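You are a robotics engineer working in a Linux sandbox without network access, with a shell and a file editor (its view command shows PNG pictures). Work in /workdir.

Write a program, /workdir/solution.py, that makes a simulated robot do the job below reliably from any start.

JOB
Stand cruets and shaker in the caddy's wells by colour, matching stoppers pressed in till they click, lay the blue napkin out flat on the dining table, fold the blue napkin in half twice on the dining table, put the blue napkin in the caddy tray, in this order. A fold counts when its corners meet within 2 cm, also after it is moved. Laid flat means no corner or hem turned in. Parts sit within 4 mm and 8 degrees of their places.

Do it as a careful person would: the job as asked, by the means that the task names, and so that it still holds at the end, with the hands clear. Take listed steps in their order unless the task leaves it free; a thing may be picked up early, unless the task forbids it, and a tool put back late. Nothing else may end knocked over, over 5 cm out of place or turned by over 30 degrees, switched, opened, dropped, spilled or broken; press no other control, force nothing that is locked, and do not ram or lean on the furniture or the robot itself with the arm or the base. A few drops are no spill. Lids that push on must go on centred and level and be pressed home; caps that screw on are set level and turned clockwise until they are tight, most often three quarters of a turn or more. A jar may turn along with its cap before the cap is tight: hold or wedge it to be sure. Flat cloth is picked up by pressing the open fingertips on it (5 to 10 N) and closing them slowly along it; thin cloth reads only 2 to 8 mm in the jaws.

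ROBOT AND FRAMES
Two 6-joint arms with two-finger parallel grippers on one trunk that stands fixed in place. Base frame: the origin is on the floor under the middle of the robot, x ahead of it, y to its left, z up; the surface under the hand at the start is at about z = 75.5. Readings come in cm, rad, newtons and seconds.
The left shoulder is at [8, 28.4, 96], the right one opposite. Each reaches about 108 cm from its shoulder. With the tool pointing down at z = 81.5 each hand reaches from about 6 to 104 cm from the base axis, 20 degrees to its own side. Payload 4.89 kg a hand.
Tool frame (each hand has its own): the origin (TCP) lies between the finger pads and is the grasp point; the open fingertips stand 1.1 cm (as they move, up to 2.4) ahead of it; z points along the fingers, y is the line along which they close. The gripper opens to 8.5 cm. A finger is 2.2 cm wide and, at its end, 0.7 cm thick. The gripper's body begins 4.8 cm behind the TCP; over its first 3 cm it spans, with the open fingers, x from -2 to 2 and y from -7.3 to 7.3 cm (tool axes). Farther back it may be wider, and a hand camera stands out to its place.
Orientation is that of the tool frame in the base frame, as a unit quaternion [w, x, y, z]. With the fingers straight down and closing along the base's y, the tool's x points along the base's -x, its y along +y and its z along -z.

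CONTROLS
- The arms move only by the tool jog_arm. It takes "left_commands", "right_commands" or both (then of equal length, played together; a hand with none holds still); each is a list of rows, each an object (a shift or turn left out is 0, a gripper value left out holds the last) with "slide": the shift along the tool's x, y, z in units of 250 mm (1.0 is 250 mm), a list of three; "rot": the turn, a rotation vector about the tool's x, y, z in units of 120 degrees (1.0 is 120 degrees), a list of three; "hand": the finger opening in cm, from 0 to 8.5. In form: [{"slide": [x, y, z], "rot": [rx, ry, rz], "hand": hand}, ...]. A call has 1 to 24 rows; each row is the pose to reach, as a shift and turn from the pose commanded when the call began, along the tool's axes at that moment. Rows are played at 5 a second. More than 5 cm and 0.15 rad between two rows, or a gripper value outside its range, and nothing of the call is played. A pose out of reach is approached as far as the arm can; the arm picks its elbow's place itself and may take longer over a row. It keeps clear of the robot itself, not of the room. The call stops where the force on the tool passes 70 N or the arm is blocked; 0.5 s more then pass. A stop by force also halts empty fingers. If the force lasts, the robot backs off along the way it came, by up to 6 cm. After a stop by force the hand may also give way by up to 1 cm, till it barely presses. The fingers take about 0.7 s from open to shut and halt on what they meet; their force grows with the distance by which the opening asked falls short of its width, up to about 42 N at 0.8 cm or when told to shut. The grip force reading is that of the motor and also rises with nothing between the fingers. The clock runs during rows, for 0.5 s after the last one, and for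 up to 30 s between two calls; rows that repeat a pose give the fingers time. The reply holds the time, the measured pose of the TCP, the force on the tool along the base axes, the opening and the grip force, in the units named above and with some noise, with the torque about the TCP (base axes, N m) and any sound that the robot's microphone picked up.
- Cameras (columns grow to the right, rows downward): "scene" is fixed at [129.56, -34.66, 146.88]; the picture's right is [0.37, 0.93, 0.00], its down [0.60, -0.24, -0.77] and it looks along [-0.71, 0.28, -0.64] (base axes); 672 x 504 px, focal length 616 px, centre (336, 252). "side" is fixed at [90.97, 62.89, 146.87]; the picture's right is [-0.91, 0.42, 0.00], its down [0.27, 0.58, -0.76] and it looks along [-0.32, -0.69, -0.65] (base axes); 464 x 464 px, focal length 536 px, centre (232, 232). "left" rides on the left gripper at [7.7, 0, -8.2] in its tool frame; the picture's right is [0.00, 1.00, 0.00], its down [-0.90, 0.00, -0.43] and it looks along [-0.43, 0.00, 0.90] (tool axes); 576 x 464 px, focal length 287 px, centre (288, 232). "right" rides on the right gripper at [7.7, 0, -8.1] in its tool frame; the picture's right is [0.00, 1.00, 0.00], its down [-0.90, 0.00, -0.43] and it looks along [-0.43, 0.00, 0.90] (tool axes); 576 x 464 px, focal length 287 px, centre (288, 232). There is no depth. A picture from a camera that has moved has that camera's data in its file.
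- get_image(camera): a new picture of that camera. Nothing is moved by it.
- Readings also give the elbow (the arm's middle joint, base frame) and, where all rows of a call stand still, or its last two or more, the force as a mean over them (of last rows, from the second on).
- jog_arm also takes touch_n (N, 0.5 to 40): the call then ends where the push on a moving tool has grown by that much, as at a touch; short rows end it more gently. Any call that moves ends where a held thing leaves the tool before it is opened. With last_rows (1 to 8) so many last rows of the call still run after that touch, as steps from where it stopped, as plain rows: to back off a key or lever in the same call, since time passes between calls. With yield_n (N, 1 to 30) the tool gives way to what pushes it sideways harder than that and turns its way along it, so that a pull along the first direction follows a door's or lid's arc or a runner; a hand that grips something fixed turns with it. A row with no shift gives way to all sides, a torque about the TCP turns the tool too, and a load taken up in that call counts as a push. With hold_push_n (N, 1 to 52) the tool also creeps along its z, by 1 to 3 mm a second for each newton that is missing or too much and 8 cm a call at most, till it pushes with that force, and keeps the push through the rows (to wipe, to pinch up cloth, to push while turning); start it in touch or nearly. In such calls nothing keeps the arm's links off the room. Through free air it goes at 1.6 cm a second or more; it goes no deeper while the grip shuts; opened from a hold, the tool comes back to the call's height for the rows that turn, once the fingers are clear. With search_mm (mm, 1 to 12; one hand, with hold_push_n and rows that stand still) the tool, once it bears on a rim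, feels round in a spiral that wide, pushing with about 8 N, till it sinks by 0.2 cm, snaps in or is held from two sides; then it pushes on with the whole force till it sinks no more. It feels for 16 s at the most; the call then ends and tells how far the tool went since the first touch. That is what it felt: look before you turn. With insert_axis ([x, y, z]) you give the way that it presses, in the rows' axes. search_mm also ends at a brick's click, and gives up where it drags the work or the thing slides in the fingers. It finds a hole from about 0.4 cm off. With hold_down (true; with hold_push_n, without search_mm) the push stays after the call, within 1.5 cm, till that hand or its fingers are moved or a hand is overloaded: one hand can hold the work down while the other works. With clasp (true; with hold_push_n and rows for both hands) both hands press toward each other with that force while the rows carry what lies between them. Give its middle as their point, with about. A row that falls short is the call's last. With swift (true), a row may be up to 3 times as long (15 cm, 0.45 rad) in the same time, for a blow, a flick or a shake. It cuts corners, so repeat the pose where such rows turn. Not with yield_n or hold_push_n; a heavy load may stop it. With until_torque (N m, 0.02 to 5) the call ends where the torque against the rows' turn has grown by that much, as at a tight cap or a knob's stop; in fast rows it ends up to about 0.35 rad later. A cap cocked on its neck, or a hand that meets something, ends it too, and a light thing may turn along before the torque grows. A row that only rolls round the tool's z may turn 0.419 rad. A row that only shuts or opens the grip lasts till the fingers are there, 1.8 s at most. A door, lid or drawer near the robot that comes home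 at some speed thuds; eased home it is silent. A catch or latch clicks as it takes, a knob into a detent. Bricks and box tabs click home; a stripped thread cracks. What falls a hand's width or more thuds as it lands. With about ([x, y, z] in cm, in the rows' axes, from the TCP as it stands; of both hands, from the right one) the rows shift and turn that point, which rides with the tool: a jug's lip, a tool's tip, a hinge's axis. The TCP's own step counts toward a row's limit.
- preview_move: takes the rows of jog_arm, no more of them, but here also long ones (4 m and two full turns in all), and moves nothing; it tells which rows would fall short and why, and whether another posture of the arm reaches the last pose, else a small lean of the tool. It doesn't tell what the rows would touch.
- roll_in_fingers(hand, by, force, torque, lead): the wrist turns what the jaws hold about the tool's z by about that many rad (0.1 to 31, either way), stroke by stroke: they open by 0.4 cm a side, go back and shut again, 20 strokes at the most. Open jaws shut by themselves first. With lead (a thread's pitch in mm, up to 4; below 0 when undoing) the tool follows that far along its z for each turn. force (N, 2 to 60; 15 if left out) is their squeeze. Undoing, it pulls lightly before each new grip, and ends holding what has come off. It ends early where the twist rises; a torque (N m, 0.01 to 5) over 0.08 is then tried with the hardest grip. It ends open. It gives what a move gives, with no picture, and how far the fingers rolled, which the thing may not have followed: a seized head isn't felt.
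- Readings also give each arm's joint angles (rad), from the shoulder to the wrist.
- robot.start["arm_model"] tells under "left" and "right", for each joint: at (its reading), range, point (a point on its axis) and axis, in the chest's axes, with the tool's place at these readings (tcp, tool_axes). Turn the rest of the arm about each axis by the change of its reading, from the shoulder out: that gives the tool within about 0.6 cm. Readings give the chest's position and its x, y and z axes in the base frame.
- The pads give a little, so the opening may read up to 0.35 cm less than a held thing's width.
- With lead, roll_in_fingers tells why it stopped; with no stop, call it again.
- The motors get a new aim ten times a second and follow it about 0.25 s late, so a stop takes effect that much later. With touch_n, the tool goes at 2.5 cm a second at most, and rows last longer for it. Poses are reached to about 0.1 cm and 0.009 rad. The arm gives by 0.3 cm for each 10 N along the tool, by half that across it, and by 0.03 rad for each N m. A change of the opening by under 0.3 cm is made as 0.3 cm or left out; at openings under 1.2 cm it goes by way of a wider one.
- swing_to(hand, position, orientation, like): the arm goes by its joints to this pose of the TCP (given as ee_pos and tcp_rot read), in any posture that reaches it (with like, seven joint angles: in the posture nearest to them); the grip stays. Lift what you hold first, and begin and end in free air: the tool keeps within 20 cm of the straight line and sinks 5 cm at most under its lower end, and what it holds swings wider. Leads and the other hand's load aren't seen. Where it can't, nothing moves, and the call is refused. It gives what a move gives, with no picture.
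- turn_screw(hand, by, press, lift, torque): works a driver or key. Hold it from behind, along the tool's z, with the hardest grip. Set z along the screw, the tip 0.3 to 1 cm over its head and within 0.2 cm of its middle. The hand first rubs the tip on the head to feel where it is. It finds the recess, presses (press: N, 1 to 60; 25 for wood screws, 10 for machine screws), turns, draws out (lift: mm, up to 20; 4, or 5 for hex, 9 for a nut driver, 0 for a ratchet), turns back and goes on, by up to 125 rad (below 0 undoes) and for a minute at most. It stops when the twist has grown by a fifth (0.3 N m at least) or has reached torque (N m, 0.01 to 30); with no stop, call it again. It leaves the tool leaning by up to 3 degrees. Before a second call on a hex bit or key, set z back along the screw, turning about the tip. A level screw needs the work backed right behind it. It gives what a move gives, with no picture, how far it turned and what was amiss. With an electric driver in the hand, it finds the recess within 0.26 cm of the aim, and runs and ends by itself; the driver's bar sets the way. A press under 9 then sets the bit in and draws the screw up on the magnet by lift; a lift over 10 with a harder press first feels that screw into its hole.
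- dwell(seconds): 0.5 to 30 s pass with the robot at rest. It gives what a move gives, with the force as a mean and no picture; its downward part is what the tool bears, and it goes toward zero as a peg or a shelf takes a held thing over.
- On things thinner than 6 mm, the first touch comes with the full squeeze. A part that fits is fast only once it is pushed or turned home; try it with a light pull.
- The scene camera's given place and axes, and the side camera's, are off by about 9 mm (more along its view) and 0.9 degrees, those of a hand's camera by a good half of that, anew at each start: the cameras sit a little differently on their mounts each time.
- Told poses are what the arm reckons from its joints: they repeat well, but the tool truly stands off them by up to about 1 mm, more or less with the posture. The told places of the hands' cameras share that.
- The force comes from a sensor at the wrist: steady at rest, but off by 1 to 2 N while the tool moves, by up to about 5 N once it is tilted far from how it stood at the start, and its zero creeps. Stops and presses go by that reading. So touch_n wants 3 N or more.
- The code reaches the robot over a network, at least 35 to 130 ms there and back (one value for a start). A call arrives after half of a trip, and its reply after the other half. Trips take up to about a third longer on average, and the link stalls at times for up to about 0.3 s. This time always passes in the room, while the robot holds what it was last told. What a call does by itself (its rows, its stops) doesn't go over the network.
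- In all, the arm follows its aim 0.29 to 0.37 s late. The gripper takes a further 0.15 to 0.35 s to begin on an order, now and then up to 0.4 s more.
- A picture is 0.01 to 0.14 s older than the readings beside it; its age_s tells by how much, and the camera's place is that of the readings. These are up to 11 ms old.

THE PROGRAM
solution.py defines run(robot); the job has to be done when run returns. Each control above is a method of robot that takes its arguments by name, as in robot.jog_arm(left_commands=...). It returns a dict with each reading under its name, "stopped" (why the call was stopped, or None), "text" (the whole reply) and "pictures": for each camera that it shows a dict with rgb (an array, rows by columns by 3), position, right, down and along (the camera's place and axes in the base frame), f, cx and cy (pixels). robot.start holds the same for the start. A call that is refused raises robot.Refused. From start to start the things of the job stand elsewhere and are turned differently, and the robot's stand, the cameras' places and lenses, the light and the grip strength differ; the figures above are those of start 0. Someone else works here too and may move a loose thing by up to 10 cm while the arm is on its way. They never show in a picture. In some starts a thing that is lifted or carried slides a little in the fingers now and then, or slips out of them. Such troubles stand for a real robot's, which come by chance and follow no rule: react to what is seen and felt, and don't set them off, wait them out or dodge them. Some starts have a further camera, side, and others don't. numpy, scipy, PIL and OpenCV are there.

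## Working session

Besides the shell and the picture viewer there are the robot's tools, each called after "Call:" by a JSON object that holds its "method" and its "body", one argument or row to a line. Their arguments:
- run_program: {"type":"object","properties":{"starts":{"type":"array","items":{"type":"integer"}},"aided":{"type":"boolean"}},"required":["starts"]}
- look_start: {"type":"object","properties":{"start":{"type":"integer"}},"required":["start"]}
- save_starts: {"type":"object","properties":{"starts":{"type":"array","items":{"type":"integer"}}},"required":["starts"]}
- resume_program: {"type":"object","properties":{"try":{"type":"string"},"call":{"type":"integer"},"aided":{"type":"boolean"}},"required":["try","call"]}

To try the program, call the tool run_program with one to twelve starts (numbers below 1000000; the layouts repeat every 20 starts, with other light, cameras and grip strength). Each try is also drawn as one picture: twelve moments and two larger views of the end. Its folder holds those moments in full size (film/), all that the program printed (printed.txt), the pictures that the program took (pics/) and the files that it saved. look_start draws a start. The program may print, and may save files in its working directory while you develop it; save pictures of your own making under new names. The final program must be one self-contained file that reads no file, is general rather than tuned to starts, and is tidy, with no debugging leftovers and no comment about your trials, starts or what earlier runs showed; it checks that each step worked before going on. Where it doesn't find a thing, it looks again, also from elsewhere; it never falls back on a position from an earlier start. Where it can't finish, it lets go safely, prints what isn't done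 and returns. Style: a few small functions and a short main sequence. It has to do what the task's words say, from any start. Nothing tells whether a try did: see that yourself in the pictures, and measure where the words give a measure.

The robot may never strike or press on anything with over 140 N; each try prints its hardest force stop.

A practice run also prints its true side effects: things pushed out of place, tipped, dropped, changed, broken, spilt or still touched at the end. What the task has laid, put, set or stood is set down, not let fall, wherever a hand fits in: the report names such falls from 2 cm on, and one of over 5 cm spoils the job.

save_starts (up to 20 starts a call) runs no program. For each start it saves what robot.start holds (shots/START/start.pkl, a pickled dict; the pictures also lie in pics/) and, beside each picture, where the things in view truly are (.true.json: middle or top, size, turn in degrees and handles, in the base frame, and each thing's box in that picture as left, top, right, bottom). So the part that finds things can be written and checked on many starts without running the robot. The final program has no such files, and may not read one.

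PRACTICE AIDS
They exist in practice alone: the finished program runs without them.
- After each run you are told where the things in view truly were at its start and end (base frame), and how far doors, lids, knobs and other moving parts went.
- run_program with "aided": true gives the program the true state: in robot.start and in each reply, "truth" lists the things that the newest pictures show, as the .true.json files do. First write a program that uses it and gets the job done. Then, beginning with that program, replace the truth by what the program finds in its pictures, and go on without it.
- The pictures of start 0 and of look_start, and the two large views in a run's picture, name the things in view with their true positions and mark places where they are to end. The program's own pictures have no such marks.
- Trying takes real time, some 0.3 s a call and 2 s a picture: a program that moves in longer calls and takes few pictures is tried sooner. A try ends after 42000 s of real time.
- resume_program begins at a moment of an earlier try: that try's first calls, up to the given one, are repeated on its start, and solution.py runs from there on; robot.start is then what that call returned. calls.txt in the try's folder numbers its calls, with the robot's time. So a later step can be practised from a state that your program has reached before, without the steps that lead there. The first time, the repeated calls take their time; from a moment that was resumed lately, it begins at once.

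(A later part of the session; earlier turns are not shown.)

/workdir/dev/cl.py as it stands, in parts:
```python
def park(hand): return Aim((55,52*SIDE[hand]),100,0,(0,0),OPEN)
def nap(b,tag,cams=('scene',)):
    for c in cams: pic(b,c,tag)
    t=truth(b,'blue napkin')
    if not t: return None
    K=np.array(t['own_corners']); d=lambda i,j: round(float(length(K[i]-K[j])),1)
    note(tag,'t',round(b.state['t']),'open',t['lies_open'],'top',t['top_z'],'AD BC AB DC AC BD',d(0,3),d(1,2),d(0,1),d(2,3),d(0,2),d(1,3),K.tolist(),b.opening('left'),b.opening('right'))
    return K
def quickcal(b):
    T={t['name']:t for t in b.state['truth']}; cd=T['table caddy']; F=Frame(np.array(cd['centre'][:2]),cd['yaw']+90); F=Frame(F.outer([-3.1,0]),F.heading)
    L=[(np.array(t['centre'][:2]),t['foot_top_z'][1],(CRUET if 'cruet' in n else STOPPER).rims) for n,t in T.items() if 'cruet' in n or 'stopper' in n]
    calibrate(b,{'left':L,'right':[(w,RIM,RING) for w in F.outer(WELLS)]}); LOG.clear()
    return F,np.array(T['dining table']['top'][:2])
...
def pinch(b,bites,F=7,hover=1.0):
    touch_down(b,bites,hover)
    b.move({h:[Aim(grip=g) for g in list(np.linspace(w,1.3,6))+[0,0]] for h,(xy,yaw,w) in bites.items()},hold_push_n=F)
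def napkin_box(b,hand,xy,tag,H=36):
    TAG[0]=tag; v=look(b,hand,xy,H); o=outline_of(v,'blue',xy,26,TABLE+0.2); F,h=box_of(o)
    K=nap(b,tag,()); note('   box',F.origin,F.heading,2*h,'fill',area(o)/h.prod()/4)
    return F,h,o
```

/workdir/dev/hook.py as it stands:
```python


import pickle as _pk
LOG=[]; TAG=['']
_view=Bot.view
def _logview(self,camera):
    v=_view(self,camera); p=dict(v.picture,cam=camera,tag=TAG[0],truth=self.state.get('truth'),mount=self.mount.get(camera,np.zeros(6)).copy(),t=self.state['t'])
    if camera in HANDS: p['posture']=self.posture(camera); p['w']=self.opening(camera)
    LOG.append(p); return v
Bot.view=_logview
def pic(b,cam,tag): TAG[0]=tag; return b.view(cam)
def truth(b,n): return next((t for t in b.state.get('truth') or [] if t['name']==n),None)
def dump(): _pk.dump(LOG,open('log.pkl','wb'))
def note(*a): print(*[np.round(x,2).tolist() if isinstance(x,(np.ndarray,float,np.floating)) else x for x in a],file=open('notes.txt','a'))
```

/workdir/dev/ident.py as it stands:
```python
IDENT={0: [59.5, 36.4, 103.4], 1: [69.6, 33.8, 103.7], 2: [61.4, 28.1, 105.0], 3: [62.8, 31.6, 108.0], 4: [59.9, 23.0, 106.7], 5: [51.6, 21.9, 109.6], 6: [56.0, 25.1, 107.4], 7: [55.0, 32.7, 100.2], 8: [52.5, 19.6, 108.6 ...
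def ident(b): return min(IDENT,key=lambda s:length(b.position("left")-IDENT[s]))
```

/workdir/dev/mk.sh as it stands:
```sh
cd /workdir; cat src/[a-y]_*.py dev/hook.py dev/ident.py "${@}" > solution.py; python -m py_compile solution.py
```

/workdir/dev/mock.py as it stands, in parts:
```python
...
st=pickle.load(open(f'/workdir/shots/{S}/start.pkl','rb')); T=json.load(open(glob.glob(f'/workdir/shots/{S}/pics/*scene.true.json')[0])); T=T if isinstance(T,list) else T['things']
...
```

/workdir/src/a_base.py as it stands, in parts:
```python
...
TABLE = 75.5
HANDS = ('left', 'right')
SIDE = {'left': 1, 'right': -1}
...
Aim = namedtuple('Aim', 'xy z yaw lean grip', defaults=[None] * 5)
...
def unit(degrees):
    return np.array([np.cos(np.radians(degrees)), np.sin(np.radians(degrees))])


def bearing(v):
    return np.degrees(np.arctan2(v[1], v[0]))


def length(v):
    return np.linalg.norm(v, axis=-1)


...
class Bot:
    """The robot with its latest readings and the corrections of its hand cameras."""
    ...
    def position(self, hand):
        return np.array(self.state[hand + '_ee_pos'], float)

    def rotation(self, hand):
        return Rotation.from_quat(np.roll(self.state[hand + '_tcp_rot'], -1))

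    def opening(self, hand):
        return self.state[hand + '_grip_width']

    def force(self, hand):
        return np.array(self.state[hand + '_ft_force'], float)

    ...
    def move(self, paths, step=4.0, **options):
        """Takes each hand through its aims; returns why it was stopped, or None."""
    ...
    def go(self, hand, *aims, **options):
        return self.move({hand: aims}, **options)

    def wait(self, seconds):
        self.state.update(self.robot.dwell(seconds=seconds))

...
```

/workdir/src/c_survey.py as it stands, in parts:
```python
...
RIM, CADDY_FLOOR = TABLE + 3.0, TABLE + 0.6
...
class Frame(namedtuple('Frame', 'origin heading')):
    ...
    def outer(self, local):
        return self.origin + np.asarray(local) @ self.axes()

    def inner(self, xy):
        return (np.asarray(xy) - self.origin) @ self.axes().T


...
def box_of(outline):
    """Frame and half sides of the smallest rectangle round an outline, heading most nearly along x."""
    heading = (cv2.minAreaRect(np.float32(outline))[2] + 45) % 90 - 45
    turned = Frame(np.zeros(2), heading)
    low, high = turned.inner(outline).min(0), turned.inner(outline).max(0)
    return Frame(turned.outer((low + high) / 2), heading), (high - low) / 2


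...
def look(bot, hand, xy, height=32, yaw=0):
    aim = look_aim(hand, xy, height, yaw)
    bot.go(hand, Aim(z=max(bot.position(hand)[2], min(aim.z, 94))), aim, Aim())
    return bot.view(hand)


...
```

```bash
cd /workdir; for s in 0 1 3 4; do grep -E "^\(|^half|^flat|^quarter|box|^hang|^down" runs/022_start$s/notes.txt | sed 's/\[\[.*\]\]//' | uniq; done; cd dev; python sh.py 022 hang,flat,side:hang1,down1,half,side:hang2,right:quarter 230
```

```text
('bis', 3, 4.5, 0)
half 12.45 3.2
hang t 47 open 0.19 top 108.6 AD BC AB DC AC BD 22.8 24.2 25.8 25.1 35.5 33.5  0.17 0.2
flat t 64 open 0.95 top 76.5 AD BC AB DC AC BD 27.6 27.9 28.5 28.3 40.6 38.8  8.51 8.51
   box [65.62, -4.94] 2.49 [29.55, 29.69] fill 0.95
hang1 t 84 open 0.12 top 92.4 AD BC AB DC AC BD 1.6 0.4 28.8 28.6 29.0 28.4  0.17 0.2
down1 t 87 open 0.46 top 77.7 AD BC AB DC AC BD 1.4 0.7 29.6 29.1 29.9 28.8  0.2 0.2
half t 97 open 0.48 top 77.8 AD BC AB DC AC BD 1.3 0.9 29.0 28.9 29.6 28.4  8.51 8.51
   box [64.44, -4.45] -0.92 [15.19, 30.29] fill 0.94
hang2 t 112 open 0.07 top 93.0 AD BC AB DC AC BD 2.9 1.3 5.5 3.0 5.2 3.9  8.51 0.25
down2 t 115 open 0.24 top 78.4 AD BC AB DC AC BD 2.3 1.1 3.2 1.8 3.0 2.7  8.51 0.25
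quarter t 121 open 0.25 top 78.4 AD BC AB DC AC BD 2.3 1.1 3.3 1.8 2.9 2.7  8.51 8.51
   box [64.74, -1.01] -2.31 [15.81, 15.93] fill 0.95
quarter t 121 open 0.25 top 78.4 AD BC AB DC AC BD 2.3 1.1 3.3 1.8 2.9 2.7  8.51 8.51
('x', 4, 6, 0)
half 16.3 0.35
hang t 62 open 0.28 top 82.8 AD BC AB DC AC BD 16.0 14.5 8.5 23.6 21.9 19.2  0.0 0.21
flat t 82 open 0.32 top 79.8 AD BC AB DC AC BD 19.0 12.4 9.2 17.1 5.0 18.2  8.49 8.51
   box [64.49, -13.49] -24.27 [24.83, 17.27] fill 0.64
hang1 t 103 open 0.3 top 80.7 AD BC AB DC AC BD 20.3 12.3 7.4 18.1 7.2 17.8  0.44 0.0
down1 t 108 open 0.26 top 79.0 AD BC AB DC AC BD 16.7 13.1 6.4 18.5 7.9 14.2  0.21 0.0
half t 121 open 0.28 top 79.2 AD BC AB DC AC BD 17.6 13.2 6.9 18.8 7.6 14.4  8.51 8.49
   box [63.96, -8.59] 42.79 [20.09, 17.25] fill 0.69
hang2 t 132 open 0.17 top 87.7 AD BC AB DC AC BD 15.3 8.0 7.7 18.0 9.2 14.8  8.51 0.28
down2 t 135 open 0.28 top 79.3 AD BC AB DC AC BD 17.9 3.1 9.7 18.9 11.7 17.5  8.51 0.28
quarter t 140 open 0.3 top 79.7 AD BC AB DC AC BD 18.5 2.8 9.2 18.9 11.1 17.7  8.51 8.51
   box [64.93, -3.17] 1.2 [21.11, 18.56] fill 0.67
quarter t 140 open 0.3 top 79.7 AD BC AB DC AC BD 18.5 2.8 9.2 18.9 11.1 17.7  8.51 8.51
('y', 5, 8, 0)
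half 10.35 7.6
hang t 40 open 0.2 top 109.4 AD BC AB DC AC BD 22.3 21.5 24.1 22.3 31.2 31.9  0.24 0.24
flat t 59 open 0.82 top 77.7 AD BC AB DC AC BD 26.3 26.2 28.8 25.3 38.1 37.2  8.52 8.52
   box [66.6, -5.63] 2.13 [29.0, 29.04] fill 0.86
hang1 t 75 open 0.18 top 92.8 AD BC AB DC AC BD 3.9 2.3 26.7 27.2 29.0 24.9  0.15 0.15
down1 t 79 open 0.47 top 79.8 AD BC AB DC AC BD 2.9 4.6 27.1 29.2 31.3 24.8  0.15 0.15
half t 89 open 0.47 top 79.5 AD BC AB DC AC BD 2.9 4.5 27.1 29.2 31.3 24.9  8.52 8.52
   box [64.17, -4.14] -0.55 [15.71, 31.43] fill 0.85
hang2 t 103 open 0.09 top 95.1 AD BC AB DC AC BD 0.4 4.6 4.7 2.4 2.3 4.5  8.52 0.24
down2 t 108 open 0.22 top 79.6 AD BC AB DC AC BD 0.7 6.9 8.9 1.7 2.4 8.3  8.52 0.24
quarter t 114 open 0.23 top 79.6 AD BC AB DC AC BD 0.7 7.0 9.1 1.7 2.4 8.4  8.52 8.52
   box [65.01, 0.71] -2.2 [15.36, 16.07] fill 0.89
quarter t 114 open 0.23 top 79.6 AD BC AB DC AC BD 0.7 7.0 9.1 1.7 2.4 8.4  8.52 8.52
('bis', 4, 6, 30)
half 12.45 2.55
hang t 53 open 0.17 top 109.2 AD BC AB DC AC BD 22.0 25.7 25.1 24.0 35.2 31.8  0.2 0.23
flat t 72 open 0.92 top 76.9 AD BC AB DC AC BD 27.1 26.5 28.6 28.6 40.4 38.0  8.48 8.52
   box [66.13, -5.9] 6.99 [28.48, 28.24] fill 0.93
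hang1 t 91 open 0.1 top 91.7 AD BC AB DC AC BD 1.5 3.0 28.9 28.3 28.7 28.4  0.23 0.2
down1 t 94 open 0.49 top 77.9 AD BC AB DC AC BD 0.9 2.7 29.3 28.8 29.1 28.9  0.23 0.2
half t 105 open 0.5 top 77.1 AD BC AB DC AC BD 0.9 2.7 29.3 28.8 29.0 28.9  8.48 8.52
   box [62.28, -6.13] 0.45 [15.46, 28.75] fill 0.92
hang2 t 120 open 0.07 top 93.2 AD BC AB DC AC BD 1.0 3.1 2.8 4.1 4.6 1.9  8.48 0.29
down2 t 124 open 0.24 top 79.0 AD BC AB DC AC BD 1.2 4.5 2.1 2.9 3.4 1.6  8.48 0.29
quarter t 129 open 0.25 top 78.6 AD BC AB DC AC BD 1.3 4.5 2.1 2.9 3.4 1.6  8.48 8.52
   box [62.8, -3.91] 2.1 [15.06, 17.29] fill 0.82
quarter t 129 open 0.25 top 78.6 AD BC AB DC AC BD 1.3 4.5 2.1 2.9 3.4 1.6  8.48 8.52
```

View /workdir/dev/m0.png

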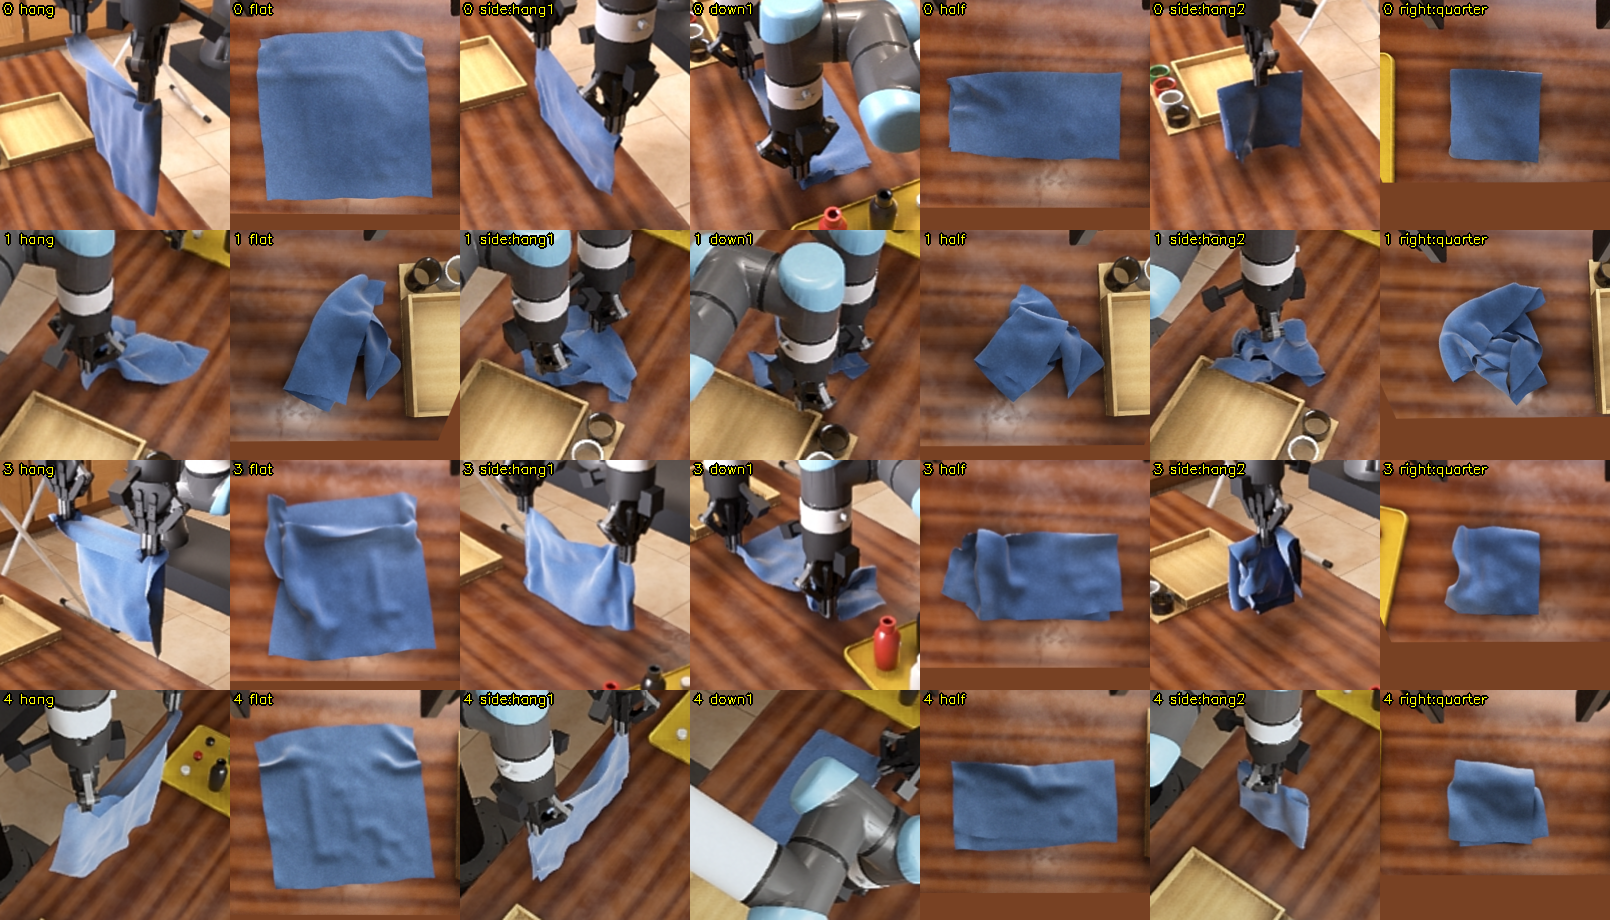

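```bash
cd /workdir; for s in 0 4; do grep -E "^flat|^pinch[12]|^half t|^hang[12]|^down|box" runs/022_start$s/notes.txt | sed 's/ t .*BD [0-9. ]*\[\[/ [[/' | uniq; done; cd dev; python sh.py 022_start0,022_start4 left:pinched,right:pinched,flat,left:pinch1,right:pinch1,half,right:pinch2,right:quarter 400 17; python - <<'E'
import cv2,numpy as np
m=cv2.imread('/workdir/dev/m0.png'); h=m.shape[0]//2; w=m.shape[1]//2
cv2.imwrite('/workdir/dev/m0.png',np.vstack([m[:h,:w],m[:h,w:],m[h:,:w],m[h:,w:]]))
E
```

```text
flat [[51.5, -20.2, 75.6], [51.2, 8.3, 75.9], [79.1, 9.6, 75.6], [79.1, -18.7, 75.6]] 8.51 8.51
   box [65.62, -4.94] 2.49 [29.55, 29.69] fill 0.95
pinch1 [[52.9, -20.4, 75.6], [52.6, 8.8, 75.7], [76.0, 10.4, 75.6], [78.5, -18.4, 75.6]] 0.2 0.2
hang1 [[52.4, -19.6, 77.7], [52.9, 9.2, 78.5], [52.9, 9.4, 78.2], [53.7, -19.2, 78.6]] 0.17 0.2
down1 [[56.8, -19.7, 75.6], [58.6, 9.8, 75.8], [59.2, 10.1, 75.7], [58.0, -19.0, 75.6]] 0.2 0.2
half [[56.8, -19.2, 75.6], [58.4, 9.8, 75.9], [59.1, 10.3, 75.8], [58.0, -18.6, 75.6]] 8.51 8.51
   box [64.44, -4.45] -0.92 [15.19, 30.29] fill 0.94
pinch2 [[56.5, -17.4, 75.6], [58.2, 8.2, 75.9], [59.0, 8.8, 75.8], [57.7, -16.9, 75.6]] 8.51 0.64
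hang2 [[56.6, -12.9, 78.5], [59.4, -8.2, 78.5], [60.1, -9.1, 77.9], [59.2, -12.0, 77.7]] 8.51 0.25
down2 [[56.8, -8.4, 76.5], [58.7, -6.0, 75.6], [59.2, -7.0, 75.5], [59.1, -8.4, 76.7]] 8.51 0.25
   box [64.74, -1.01] -2.31 [15.81, 15.93] fill 0.95
flat [[53.2, -22.1, 75.6], [51.4, 6.4, 75.6], [77.7, 10.0, 75.8], [80.1, -18.5, 75.7]] 8.48 8.52
   box [66.13, -5.9] 6.99 [28.48, 28.24] fill 0.93
pinch1 [[55.0, -22.3, 75.6], [53.0, 6.9, 75.6], [78.1, 9.9, 75.9], [79.9, -18.8, 75.8]] 0.23 0.2
hang1 [[52.5, -20.5, 77.0], [53.7, 8.3, 78.8], [53.7, 8.1, 75.8], [53.6, -20.1, 78.0]] 0.23 0.2
down1 [[55.6, -21.0, 75.6], [57.3, 8.3, 75.6], [54.6, 8.1, 75.6], [56.4, -20.6, 75.6]] 0.23 0.2
half [[55.5, -20.9, 75.6], [57.3, 8.3, 75.6], [54.6, 8.1, 75.6], [56.4, -20.6, 75.6]] 8.48 8.52
   box [62.28, -6.13] 0.45 [15.46, 28.75] fill 0.92
pinch2 [[55.6, -18.2, 75.6], [56.8, 5.2, 75.7], [54.7, 6.4, 75.6], [56.3, -18.1, 75.6]] 8.48 0.29
hang2 [[55.5, -14.8, 78.7], [57.3, -12.7, 78.5], [56.6, -11.4, 75.8], [56.4, -14.4, 78.6]] 8.48 0.29
down2 [[55.2, -10.0, 75.7], [56.7, -8.6, 75.5], [56.6, -13.1, 75.6], [56.4, -10.2, 75.7]] 8.48 0.29
   box [62.8, -3.91] 2.1 [15.06, 17.29] fill 0.82
```

View /workdir/dev/m0.png

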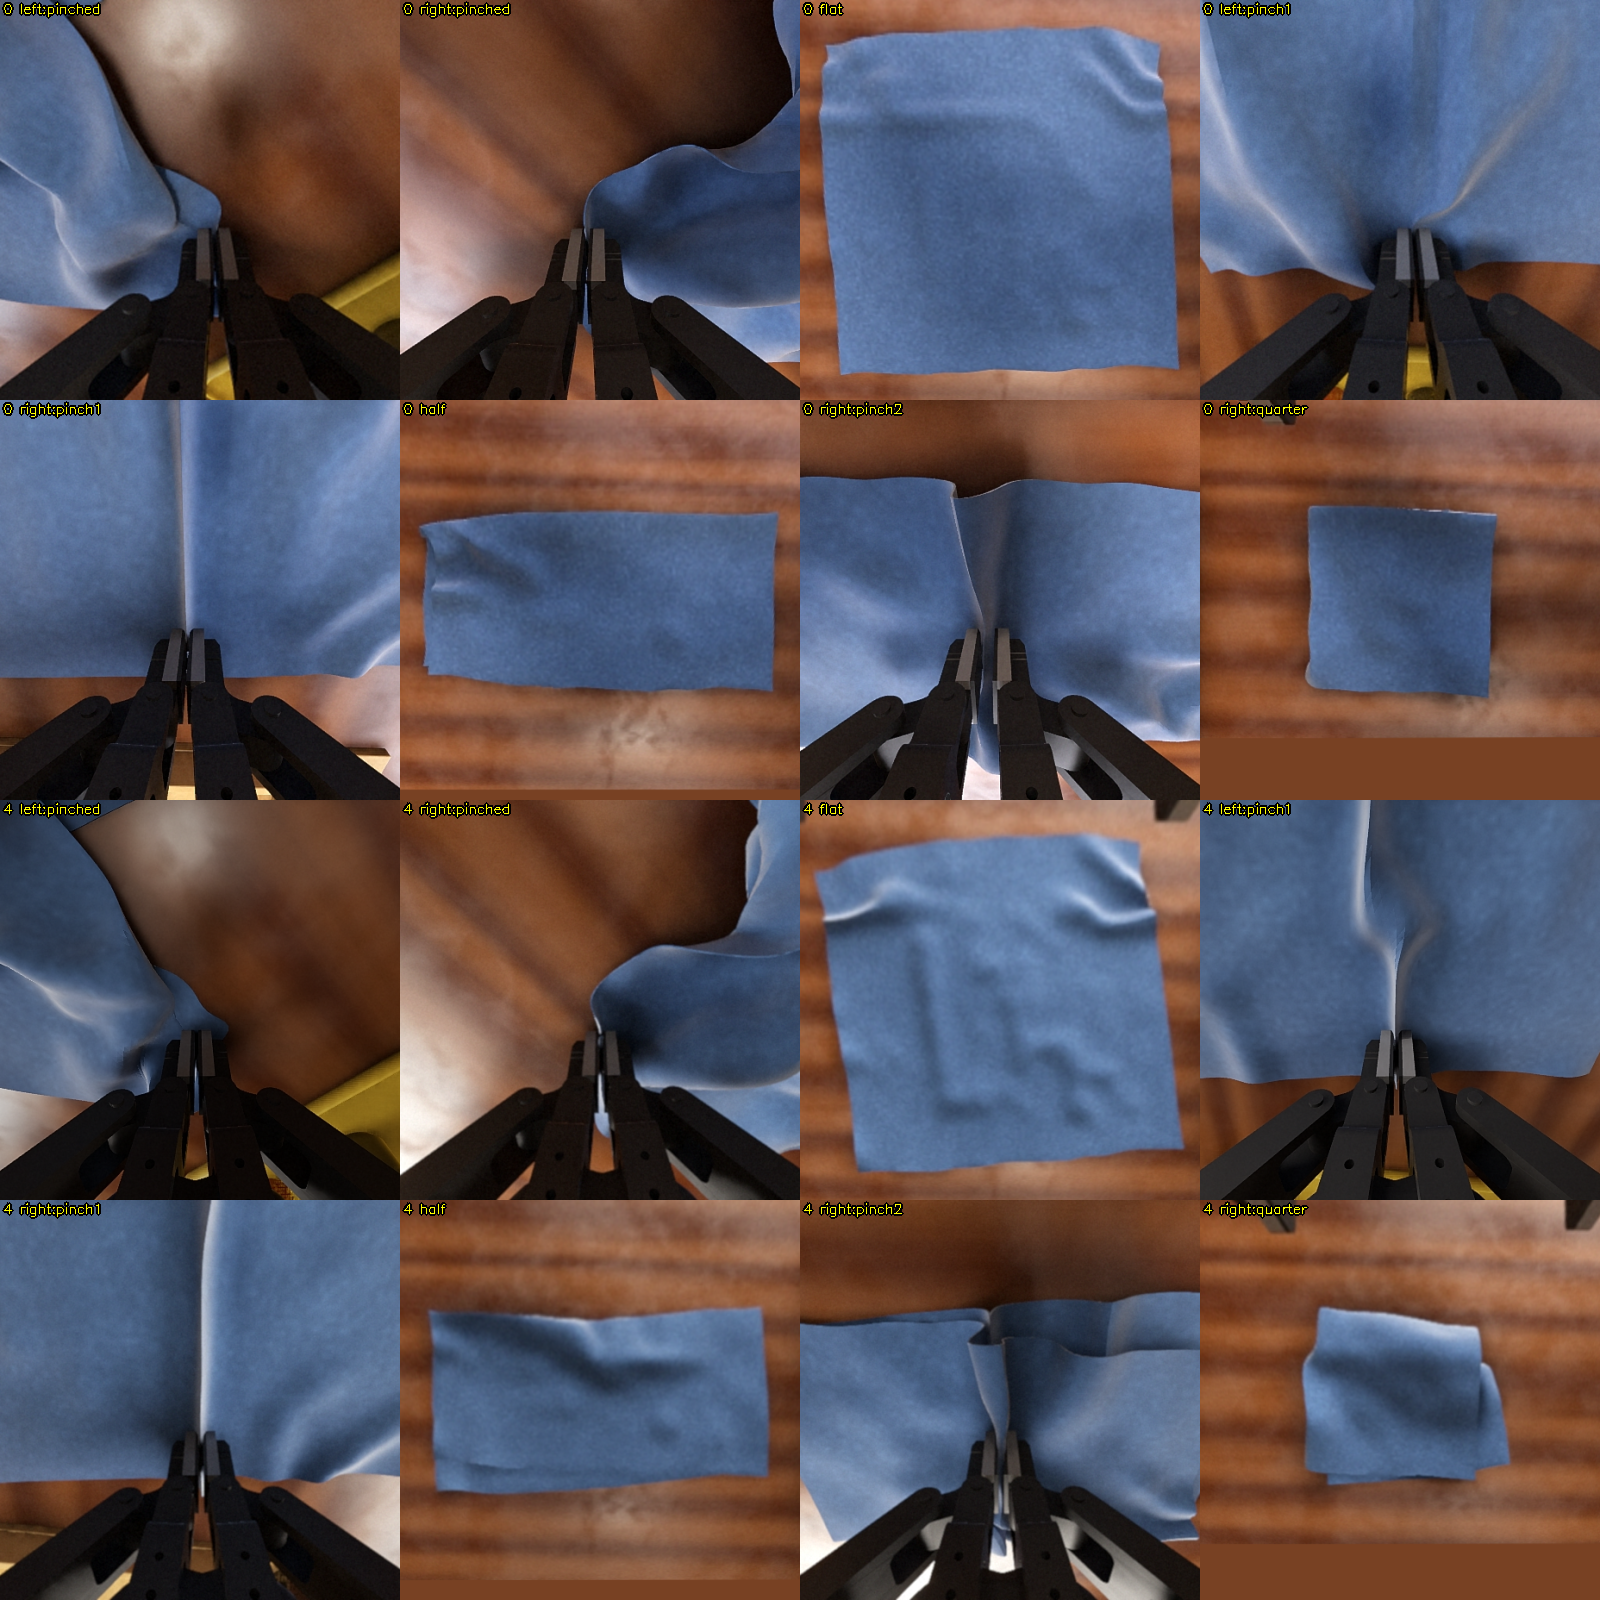

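```bash
cd /workdir; cat >> dev/cl.py <<'E'
def corners_of(o):
    F,h=box_of(o); l=F.inner(o)
    return np.array([o[np.argmax(l@d)] for d in ([-1,-1],[-1,1],[1,1],[1,-1])])
def rel(b,tag,cam='scene'):
    pic(b,cam,tag); t=truth(b,'blue napkin')
    if not t: note(tag,'unseen'); return
    K=np.array(t['own_corners']); note('REL',tag,'max',round(float(length(K[:,None]-K).max()),1),'B,C,D-A',(K[1:]-K[0]).round(1).tolist(),'top',t['top_z'],b.opening('right'))
def flatten(b,e,yc,W=4,ins=3.0,rel_F=4):
    A,B,C,D=nap(b,'start')[:,:2]
    pinch(b,{'left':(C+unit(-45)*ins,45,W),'right':(D+unit(135)*ins,45,W)},hover=2.5)
    b.move({h:[Aim(z=90),Aim((e+10,yc+10*SIDE[h]),110,-45*SIDE[h])] for h in HANDS},step=2.5)
    b.wait(0.5); f0=b.force('left')[1]-b.force('right')[1]; half=10.5
    while half<16:
        half+=0.3; b.move({h:[Aim((e+10,yc+SIDE[h]*half)),Aim(),Aim()] for h in HANDS})
        T=(f0-b.force('left')[1]+b.force('right')[1])/2
        if T>0.8: break
    half-=T/8; note('half',half,T,b.opening('left'),b.opening('right'))
    b.move({h:[Aim((x,yc+SIDE[h]*half),z) for x,z in ((e+2,106),(e+12,96),(e+22,84),(e+27,79),(e+30,78.2))] for h in HANDS},step=2)
    P={h:b.position(h)[:2] for h in HANDS}
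    b.move({h:[Aim(P[h]+unit(45*SIDE[h])*g/2,grip=g) for g in (0,0,0,1.3,2,2.7,3.4,W,W,W)] for h in HANDS},hold_push_n=rel_F)
    b.move({h:[Aim(z=90)] for h in HANDS},step=2); b.go('left',park('left'))
def laypath(L,kind):
    # (travel, height of the fingertips, lean)
    return {'g0':[(0,L+.5,0),(7,L-2,0),(14,L*.55,0),(19,L*.2,0),(21,.8,0),(24,.6,0)],
            'g30':[(0,L+.5,30),(7,L-2.5,30),(14,L*.5,30),(19,L*.2,30),(21,.9,30),(24,.8,30)],
            'g50':[(0,L,50),(7,L-3,50),(14,L*.5,45),(19,L*.2,40),(21,1,35),(24,.9,35)],
            's50':[(0,L,50),(5,L-3.5,50),(10,L*.5,45),(14,L*.2,40),(16.5,1.1,35)],
            's0':[(0,L+.5,0),(6,L-2.5,0),(11,L*.55,0),(15,L*.2,0),(16.5,.8,0)]}[kind]
def lay(b,starts,d,L,kind,floor=TABLE):
    p=laypath(L,kind); u=unit(d)
    def aim(s,t,z,ln): return Aim(s+u*(t+2.38*np.sin(np.radians(ln))),floor+z+2.38*np.cos(np.radians(ln)),lean=u*ln)
    b.move({h:[Aim(z=floor+L+4),aim(s,0,L+1.6,p[0][2])] for h,s in starts.items()},step=2.5)
    b.move({h:[aim(s,*q) for q in p] for h,s in starts.items()},step=1.5)
def release(b,hs,w=2.5):
    b.move({h:[Aim(grip=w),Aim()] for h in hs})
    b.move({h:[Aim(*(lambda p:(p[:2],p[2]))(b.position(h)+b.rotation(h).apply([0,0,-4]))),Aim(z=90,lean=(0,0))] for h in hs},step=2)
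E
cat > dev/e31.py <<'E'
def run(robot):
    b=Bot(robot)
    try: job(b)
    finally: dump()
def job(b):
    s=ident(b); V={0:(3,'g0',4.5,7,'g0','spine'),1:(3,'g30',4.5,10,'g30','centre'),3:(2.5,'g30',4,10,'g50','spine'),4:(3.5,'g0',5,7,'g50','centre'),5:(3,'g30',4.5,7,'g30','corner'),6:(2.5,'g0',4,14,'g50','spine')}[s]; note(V)
    W1,k1,W2,F2,k2,tr=V
    caddy,tb=quickcal(b); e=tb[0]-40; yc=tb[1]+0.5
    b.move({h:[park(h)] for h in HANDS})
    flatten(b,e,yc)
    F,h,o=napkin_box(b,'right',np.array([e+18,yc]),'flat'); A,B,C,D=Q=corners_of(o); note('Q',Q)
    L=length(A-B); u=unit(bearing(B-A)-90); v=(B-A)/L
    pinch(b,{'left':((B+C)/2-2*v,bearing(v),W1),'right':((A+D)/2+2*v,bearing(-v),W1)}); rel(b,'pinch1','right')
    half=length(b.position('left')-b.position('right'))/2
    b.move({k:[Aim(z=TABLE+L/2+4),Aim((e+31,yc+SIDE[k]*half),yaw=90*SIDE[k])] for k in HANDS},step=2); rel(b,'hang1')
    lay(b,{k:np.array([e+31,yc+SIDE[k]*half]) for k in HANDS},180,L/2,k1); rel(b,'down1')
    release(b,HANDS); b.go('left',park('left'))
    F,h,o=napkin_box(b,'right',np.array([e+16,yc]),'half'); rel(b,'half','right'); A,B,C,D=Q=corners_of(o); note('Q',Q)
    pinch(b,{'right':(Q.mean(0),bearing(B+C-A-D)-90,W2)},F=F2); rel(b,'pinch2','right')
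    x=F.origin[0]; st={'right':np.array([x,yc+14])}
    b.go('right',Aim(z=TABLE+L/2+4),Aim(st['right'],yaw=0),step=2); rel(b,'hang2')
    for k in [k for k in('g50','g30','g0','s50','s0') if k!=k2]+[k2]:
        lay(b,st,-90,L/2,k); rel(b,'down2 '+k)
        if k!=k2: b.go('right',Aim((x,yc),TABLE+L/2+4,lean=(0,0)),step=2.5)
    release(b,['right'])
    F,h,o=napkin_box(b,'right',np.array([x,yc-4]),'quarter',28); rel(b,'quarter','right')
    if tr=='spine':
        pinch(b,{'right':(F.outer([0,1.5-h[1]]),F.heading,5)}); rel(b,'pinch3','right')
        b.go('right',Aim(z=97),Aim(caddy.outer([0,8.5]),yaw=caddy.heading),step=2.5); rel(b,'hang3')
        lay(b,{'right':caddy.outer([0,9.5])},caddy.heading-90,L/2-1,'s50',CADDY_FLOOR+.3); rel(b,'down3'); release(b,['right'],2)
    else:
        off=np.array([0,0]) if tr=='centre' else np.array([3.0,3.0]); W=5
        pinch(b,{'right':(F.outer(off),F.heading,W)},F=10); rel(b,'pinch3','right')
        b.go('right',Aim(z=92),step=2.5); rel(b,'lift3')
        b.go('right',Aim(caddy.outer(off*[.5,1]),yaw=caddy.heading),step=2.5); rel(b,'hang3')
        b.go('right',Aim(caddy.outer(off),79),step=1.5); rel(b,'down3')
        b.go('right',*[Aim(grip=g) for g in (0,0,0,1.3,2.2,3,4,W,W)],hold_push_n=4); b.go('right',Aim(z=90),step=2)
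    TAG[0]='tray'; look(b,'right',caddy.origin,28); rel(b,'end','right')
E
sh dev/mk.sh dev/cl.py dev/e31.py; python dev/mock.py 3; python dev/mock.py 1
```

```text
mock ok 104 calls
mock ok 105 calls
```

Call:
{"method": "run_program", "body": {
  "starts": [0,1,3,4,5,6],
  "aided": true
}}

```text
start 0: the program ran to its end; ended at 198 s after 91 calls; force stops 0; side effects: none; picture: runs/023_start0/film.png
truly, at the start (base frame, cm): table caddy middle [66.0, -36.0, 77.0], turned -90.0 degrees; soy cruet middle [63.3, 21.5, 80.0], turned -90.0 degrees; vinegar cruet middle [70.8, 30.5, 80.0], turned -90.0 degrees; chili cruet middle [70.8, 21.5, 80.0], turned -90.0 degrees; sesame shaker middle [63.3, 30.5, 79.2], turned -90.0 degrees; black stopper middle [55.8, 31.6, 77.0], turned -90.0 degrees; white stopper middle [55.8, 20.6, 77.0], turned -90.0 degrees; red stopper middle [55.8, 26.1, 77.0], turned -90.0 degrees; blue napkin middle [66.5, -2.9, 77.4], its own corners [[57.6, -9.1, 75.7], [60.0, -0.1, 75.6], [64.3, 11.3, 77.3], [77.2, -8.7, 75.6]], 33% lying open; dining table top [85.0, -5.0, 75.5], turned 90.0 degrees; caddy tray top [62.9, -36.0, 76.1], turned -90.0 degrees; yellow drying tray middle [62.8, 26.0, 76.0], turned -90.0 degrees
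truly, at the end (base frame, cm): table caddy middle [66.0, -36.2, 77.0], turned -90.0 degrees; soy cruet middle [63.3, 21.5, 80.0], turned -90.0 degrees; vinegar cruet middle [70.8, 30.5, 80.0], turned -90.0 degrees; chili cruet middle [70.8, 21.5, 80.0], turned -90.0 degrees; sesame shaker middle [63.3, 30.5, 79.2], turned -90.0 degrees; black stopper middle [55.8, 31.6, 77.0], turned -90.0 degrees; white stopper middle [55.8, 20.6, 77.0], turned -90.0 degrees; red stopper middle [55.8, 26.1, 77.0], turned -90.0 degrees; blue napkin middle [64.0, -39.3, 77.0], its own corners [[53.5, -40.8, 76.2], [70.8, -33.4, 76.2], [72.1, -33.5, 76.2], [69.4, -31.4, 76.3]], 25% lying open; dining table top [85.0, -5.0, 75.5], turned 90.0 degrees; caddy tray top [62.9, -36.2, 76.1], turned -90.0 degrees; yellow drying tray middle [62.8, 26.0, 76.0], turned -90.0 degrees

start 1: the program ran to its end; ended at 210 s after 106 calls; force stops 1, the hardest at 85 N; side effects: none; picture: runs/023_start1/film.png
truly, at the start (base frame, cm): table caddy middle [66.2, -32.2, 77.0], turned -87.0 degrees; soy cruet middle [66.9, 27.5, 80.0], turned -94.0 degrees; vinegar cruet middle [75.1, 35.9, 80.0], turned -94.0 degrees; chili cruet middle [74.4, 26.9, 80.0], turned -94.0 degrees; sesame shaker middle [67.6, 36.5, 79.2], turned -94.0 degrees; black stopper middle [60.2, 38.0, 77.0], turned -94.0 degrees; white stopper middle [59.4, 27.0, 77.0], turned -94.0 degrees; red stopper middle [59.8, 32.5, 77.0], turned -94.0 degrees; blue napkin middle [66.5, 2.1, 77.4], its own corners [[57.6, -4.1, 75.7], [60.0, 4.9, 75.6], [64.3, 16.3, 77.3], [77.2, -3.7, 75.6]], 33% lying open; dining table top [85.0, 0.0, 75.5], turned 90.0 degrees; caddy tray top [63.1, -32.3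, 76.1], turned -87.0 degrees; yellow drying tray middle [66.8, 32.0, 76.0], turned -94.0 degrees
truly, at the end (base frame, cm): table caddy middle [66.2, -32.4, 77.0], turned -87.0 degrees; soy cruet middle [66.9, 27.5, 80.0], turned -94.0 degrees; vinegar cruet middle [75.1, 35.9, 80.0], turned -94.0 degrees; chili cruet middle [74.4, 26.9, 80.0], turned -94.0 degrees; sesame shaker middle [67.6, 36.5, 79.2], turned -94.0 degrees; black stopper middle [60.2, 38.0, 77.0], turned -94.0 degrees; white stopper middle [59.4, 27.0, 77.0], turned -94.0 degrees; red stopper middle [59.8, 32.5, 77.0], turned -94.0 degrees; blue napkin middle [61.9, -31.6, 77.5], its own corners [[58.7, -24.0, 76.4], [58.2, -23.7, 78.0], [72.5, -32.4, 76.1], [64.0, -32.1, 77.4]], 28% lying open; dining table top [85.0, 0.0, 75.5], turned 90.0 degrees; caddy tray top [63.1, -32.6, 76.1], turned -87.0 degrees; yellow drying tray middle [66.8, 32.0, 76.0], turned -94.0 degrees

start 3: the program ran to its end; ended at 198 s after 95 calls; force stops 0; side effects: none; picture: runs/023_start3/film.png
truly, at the start (base frame, cm): table caddy middle [65.7, -36.7, 77.0], turned -91.0 degrees; soy cruet middle [63.9, 22.6, 80.0], turned -102.0 degrees; vinegar cruet middle [73.2, 29.8, 80.0], turned -102.0 degrees; chili cruet middle [71.3, 21.0, 80.0], turned -102.0 degrees; sesame shaker middle [65.8, 31.4, 79.2], turned -102.0 degrees; black stopper middle [58.7, 34.0, 77.0], turned -102.0 degrees; white stopper middle [56.4, 23.2, 77.0], turned -102.0 degrees; red stopper middle [57.6, 28.6, 77.0], turned -102.0 degrees; blue napkin middle [66.5, -2.9, 77.4], its own corners [[57.6, -9.1, 75.7], [60.0, -0.1, 75.6], [64.3, 11.3, 77.3], [77.2, -8.7, 75.6]], 33% lying open; dining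 table top [85.0, -5.0, 75.5], turned 90.0 degrees; caddy tray top [62.6, -36.6, 76.1], turned -91.0 degrees; yellow drying tray middle [64.4, 27.1, 76.0], turned -102.0 degrees
truly, at the end (base frame, cm): table caddy middle [65.7, -36.8, 77.0], turned -91.0 degrees; soy cruet middle [63.9, 22.6, 80.0], turned -102.0 degrees; vinegar cruet middle [73.2, 29.8, 80.0], turned -102.0 degrees; chili cruet middle [71.3, 21.0, 80.0], turned -102.0 degrees; sesame shaker middle [65.8, 31.4, 79.2], turned -102.0 degrees; black stopper middle [58.7, 34.0, 77.0], turned -102.0 degrees; white stopper middle [56.4, 23.2, 77.0], turned -102.0 degrees; red stopper middle [57.6, 28.6, 77.0], turned -102.0 degrees; blue napkin middle [60.8, -36.3, 77.4], its own corners [[55.1, -25.5, 78.2], [55.0, -25.7, 78.8], [64.6, -31.7, 76.2], [62.6, -31.9, 76.3]], 26% lying open; dining table top [85.0, -5.0, 75.5], turned 90.0 degrees; caddy tray top [62.6, -36.8, 76.1], turned -91.0 degrees; yellow drying tray middle [64.4, 27.1, 76.0], turned -102.0 degrees

start 4: the program ran to its end; ended at 199 s after 91 calls; force stops 0; side effects: none; picture: runs/023_start4/film.png
truly, at the start (base frame, cm): table caddy middle [65.8, -36.9, 77.0], turned -92.0 degrees; soy cruet middle [65.0, 22.8, 80.0], turned -93.0 degrees; vinegar cruet middle [72.9, 31.5, 80.0], turned -93.0 degrees; chili cruet middle [72.5, 22.5, 80.0], turned -93.0 degrees; sesame shaker middle [65.4, 31.8, 79.2], turned -93.0 degrees; black stopper middle [57.9, 33.2, 77.0], turned -93.0 degrees; white stopper middle [57.4, 22.2, 77.0], turned -93.0 degrees; red stopper middle [57.7, 27.7, 77.0], turned -93.0 degrees; blue napkin middle [66.5, -2.9, 77.4], its own corners [[57.6, -9.1, 75.7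], [60.0, -0.1, 75.6], [64.3, 11.3, 77.3], [77.2, -8.7, 75.6]], 33% lying open; dining table top [85.0, -5.0, 75.5], turned 90.0 degrees; caddy tray top [62.7, -36.8, 76.1], turned -92.0 degrees; yellow drying tray middle [64.7, 27.4, 76.0], turned -93.0 degrees
truly, at the end (base frame, cm): table caddy middle [65.8, -36.9, 77.0], turned -92.0 degrees; soy cruet middle [65.0, 22.8, 80.0], turned -93.0 degrees; vinegar cruet middle [72.9, 31.5, 80.0], turned -93.0 degrees; chili cruet middle [72.5, 22.5, 80.0], turned -93.0 degrees; sesame shaker middle [65.4, 31.8, 79.2], turned -93.0 degrees; black stopper middle [57.9, 33.2, 77.0], turned -93.0 degrees; white stopper middle [57.4, 22.2, 77.0], turned -93.0 degrees; red stopper middle [57.7, 27.7, 77.0], turned -93.0 degrees; blue napkin middle [61.2, -36.6, 77.5], its own corners [[57.6, -33.1, 76.2], [63.0, -34.0, 76.2], [69.3, -34.2, 76.5], [58.9, -26.5, 77.7]], 21% lying open; dining table top [85.0, -5.0, 75.5], turned 90.0 degrees; caddy tray top [62.7, -36.8, 76.1], turned -92.0 degrees; yellow drying tray middle [64.7, 27.4, 76.0], turned -93.0 degrees

start 5: the program ran to its end; ended at 204 s after 92 calls; force stops 0; side effects: none; picture: runs/023_start5/film.png
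truly, at the start (base frame, cm): table caddy middle [64.9, -42.2, 77.0], turned -93.0 degrees; soy cruet middle [63.0, 17.6, 80.0], turned -96.0 degrees; vinegar cruet middle [71.4, 25.8, 80.0], turned -96.0 degrees; chili cruet middle [70.5, 16.9, 80.0], turned -96.0 degrees; sesame shaker middle [63.9, 26.6, 79.2], turned -96.0 degrees; black stopper middle [56.5, 28.3, 77.0], turned -96.0 degrees; white stopper middle [55.4, 17.4, 77.0], turned -96.0 degrees; red stopper middle [56.0, 22.9, 77.0], turned -96.0 degrees; blue napkin middle [66.5, -7.9, 77.4], its own corners [[57.6, -14.1, 75.7], [60.0, -5.1, 75.6], [64.3, 6.3, 77.3], [77.2, -13.7, 75.6]], 33% lying open; dining table top [85.0, -10.0, 75.5], turned 90.0 degrees; caddy tray top [61.8, -42.1, 76.1], turned -93.0 degrees; yellow drying tray middle [62.9, 22.2, 76.0], turned -96.0 degrees
truly, at the end (base frame, cm): table caddy middle [64.9, -42.2, 77.0], turned -93.0 degrees; soy cruet middle [63.0, 17.6, 80.0], turned -96.0 degrees; vinegar cruet middle [71.4, 25.8, 80.0], turned -96.0 degrees; chili cruet middle [70.5, 16.9, 80.0], turned -96.0 degrees; sesame shaker middle [63.9, 26.6, 79.2], turned -96.0 degrees; black stopper middle [56.5, 28.3, 77.0], turned -96.0 degrees; white stopper middle [55.4, 17.4, 77.0], turned -96.0 degrees; red stopper middle [56.0, 22.9, 77.0], turned -96.0 degrees; blue napkin middle [62.0, -38.5, 77.6], its own corners [[66.4, -39.2, 76.4], [60.5, -34.9, 76.2], [70.8, -39.9, 76.4], [70.5, -39.2, 76.3]], 21% lying open; dining table top [85.0, -10.0, 75.5], turned 90.0 degrees; caddy tray top [61.8, -42.1, 76.1], turned -93.0 degrees; yellow drying tray middle [62.9, 22.2, 76.0], turned -96.0 degrees

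start 6: the program ran to its end; ended at 192 s after 91 calls; force stops 0; side effects: none; picture: runs/023_start6/film.png
truly, at the start (base frame, cm): table caddy middle [65.4, -36.8, 77.0], turned -88.0 degrees; soy cruet middle [66.0, 21.6, 80.0], turned -77.0 degrees; vinegar cruet middle [71.4, 32.0, 80.0], turned -77.0 degrees; chili cruet middle [73.4, 23.2, 80.0], turned -77.0 degrees; sesame shaker middle [64.1, 30.3, 79.2], turned -77.0 degrees; black stopper middle [56.5, 29.7, 77.0], turned -77.0 degrees; white stopper middle [58.9, 18.9, 77.0], turned -77.0 degrees; red stopper middle [57.7, 24.3, 77.0], turned -77.0 degrees; blue napkin middle [66.5, -2.9, 77.4], its own corners [[57.6, -9.1, 75.7], [60.0, -0.1, 75.6], [64.3, 11.3, 77.3], [77.2, -8.7, 75.6]], 33% lying open; dining table top [85.0, -5.0, 75.5], turned 90.0 degrees; caddy tray top [62.3, -36.9, 76.1], turned -88.0 degrees; yellow drying tray middle [64.6, 25.8, 76.0], turned -77.0 degrees
truly, at the end (base frame, cm): table caddy middle [65.4, -37.1, 77.0], turned -88.0 degrees; soy cruet middle [66.0, 21.6, 80.0], turned -77.0 degrees; vinegar cruet middle [71.4, 32.0, 80.0], turned -77.0 degrees; chili cruet middle [73.4, 23.2, 80.0], turned -77.0 degrees; sesame shaker middle [64.1, 30.3, 79.2], turned -77.0 degrees; black stopper middle [56.5, 29.7, 77.0], turned -77.0 degrees; white stopper middle [58.9, 18.9, 77.0], turned -77.0 degrees; red stopper middle [57.7, 24.3, 77.0], turned -77.0 degrees; blue napkin middle [62.3, -31.7, 77.8], its own corners [[58.6, -26.5, 75.6], [56.3, -25.3, 75.6], [69.0, -36.1, 76.2], [61.8, -31.5, 76.1]], 27% lying open; dining table top [85.0, -5.0, 75.5], turned 90.0 degrees; caddy tray top [62.3, -37.2, 76.1], turned -88.0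 degrees; yellow drying tray middle [64.6, 25.8, 76.0], turned -77.0 degrees
```

```bash
cd /workdir; for s in 0 1 5; do grep -E "^\(|^flat|^half [0-9]|REL (hang|down1|half|pinch2)|^Q" runs/023_start$s/notes.txt | sed 's/REL //;s/B,C,D-A//' | cut -c1-170; done; cd dev; python sh.py 023 flat,hang1,down1,right:half#0,hang2,right:quarter#0,tray 200
```

```text
(3, 'g0', 4.5, 7, 'g0', 'spine')
half 12.17 1.05 0.17 0.2
flat t 71 open 0.95 top 76.7 AD BC AB DC AC BD 27.8 29.0 28.5 28.4 41.7 38.7 [[52.0, -20.6, 75.6], [50.6, 7.9, 76.0], [79.5, 10.7, 75.7], [79.6, -17.7, 75.6]] 8.51 8.51
Q [[52.1, -20.7], [50.4, 8.0], [78.3, 11.1], [79.6, -17.5]]
hang1 max 31.0  [[21.4, 19.2, 2.7], [23.4, 20.0, 3.4], [23.6, -4.6, 0.1]] top 91.4 0.0
down1 max 28.0  [[7.1, 21.5, 1.2], [7.0, 22.6, 1.8], [23.0, -0.3, 0.1]] top 78.5 0.0
half max 28.0  [[7.2, 21.6, 1.2], [7.2, 22.8, 1.6], [23.0, -0.3, 0.0]] top 78.7 8.48
Q [[66.5, -13.1], [51.7, 9.2], [62.2, 19.1], [77.8, -4.9]]
pinch2 max 24.4  [[9.0, 19.1, -0.5], [8.8, 19.6, 0.7], [21.9, -0.9, -0.7]] top 78.8 0.36
hang2 max 18.8  [[15.6, 5.5, -9.0], [14.5, 8.4, -8.2], [14.6, 1.8, -9.5]] top 92.9 0.31
hang3 max 18.4  [[16.3, 1.1, -7.3], [16.4, 3.0, -6.8], [15.4, -2.3, -9.8]] top 97.4 0.31
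(3, 'g30', 4.5, 10, 'g30', 'centre')
half 16.19 0.05 0.0 0.21
flat t 79 open 0.48 top 79.5 AD BC AB DC AC BD 27.0 21.4 15.4 14.6 13.1 35.4 [[52.4, -18.4, 75.6], [46.3, -4.3, 75.6], [65.0, -14.8, 75.6], [79.4, -16.9, 75.6]] 8.51 8.51
Q [[52.1, -23.8], [48.2, -4.5], [77.4, -11.9], [79.0, -17.1]]
hang1 max 18.7  [[-13.6, -1.5, -2.2], [2.3, -3.1, -2.2], [4.7, -4.8, -0.7]] top 88.0 0.23
down1 max 15.5  [[-10.7, -0.5, -0.1], [4.4, -3.4, -0.2], [4.1, -5.2, 0.4]] top 81.4 0.23
half max 15.8  [[-10.8, -0.6, -0.1], [4.4, -3.5, -0.2], [4.3, -5.3, 0.5]] top 81.2 8.51
Q [[50.1, -7.5], [56.7, -0.3], [69.1, -10.3], [62.1, -14.7]]
pinch2 max 15.5  [[-10.3, 0.8, 0.0], [4.5, -3.7, -0.1], [3.0, -6.0, 1.3]] top 80.3 0.16
hang2 max 16.7  [[-7.4, -6.3, -2.4], [7.2, 1.9, -2.4], [0.7, -1.5, 2.5]] top 90.2 0.16
hang3 max 16.8  [[-1.2, -1.0, 1.5], [10.6, -10.7, 3.8], [4.9, -7.6, 14.1]] top 91.5 0.23
(3, 'g30', 4.5, 7, 'g30', 'corner')
half 12.03 2.2 0.16 0.21
flat t 73 open 0.95 top 77.2 AD BC AB DC AC BD 29.2 26.6 29.0 29.3 40.6 40.0 [[50.5, -24.7, 75.6], [51.1, 4.3, 75.8], [77.7, 5.5, 75.6], [79.7, -23.7, 75.6]] 8.53 8.53
Q [[50.6, -24.7], [51.1, 4.3], [77.6, 5.5], [79.9, -23.7]]
hang1 max 29.1  [[2.5, 28.4, 1.2], [3.5, 28.1, -0.9], [1.8, -0.7, 0.2]] top 92.5 0.21
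down1 max 29.8  [[-1.9, 28.9, 0.0], [0.9, 28.3, 0.0], [-0.4, -0.9, 0.1]] top 77.8 0.21
half max 29.8  [[-1.8, 28.9, 0.0], [0.7, 28.3, 0.0], [-0.4, -0.9, 0.1]] top 77.0 8.53
Q [[50.6, -24.1], [51.1, 5.3], [66.1, 4.8], [64.9, -24.7]]
pinch2 max 27.2  [[-1.6, 26.6, 0.0], [0.8, 24.6, 0.0], [-0.3, -0.6, 0.1]] top 78.8 0.29
hang2 max 7.3  [[-4.3, 4.6, -0.7], [1.5, 4.4, 3.5], [0.3, -0.9, 0.5]] top 92.9 0.23
hang3 max 17.5  [[-6.0, 5.3, -5.3], [4.5, 1.1, 7.3], [2.4, 0.3, 9.2]] top 92.8 0.29
```

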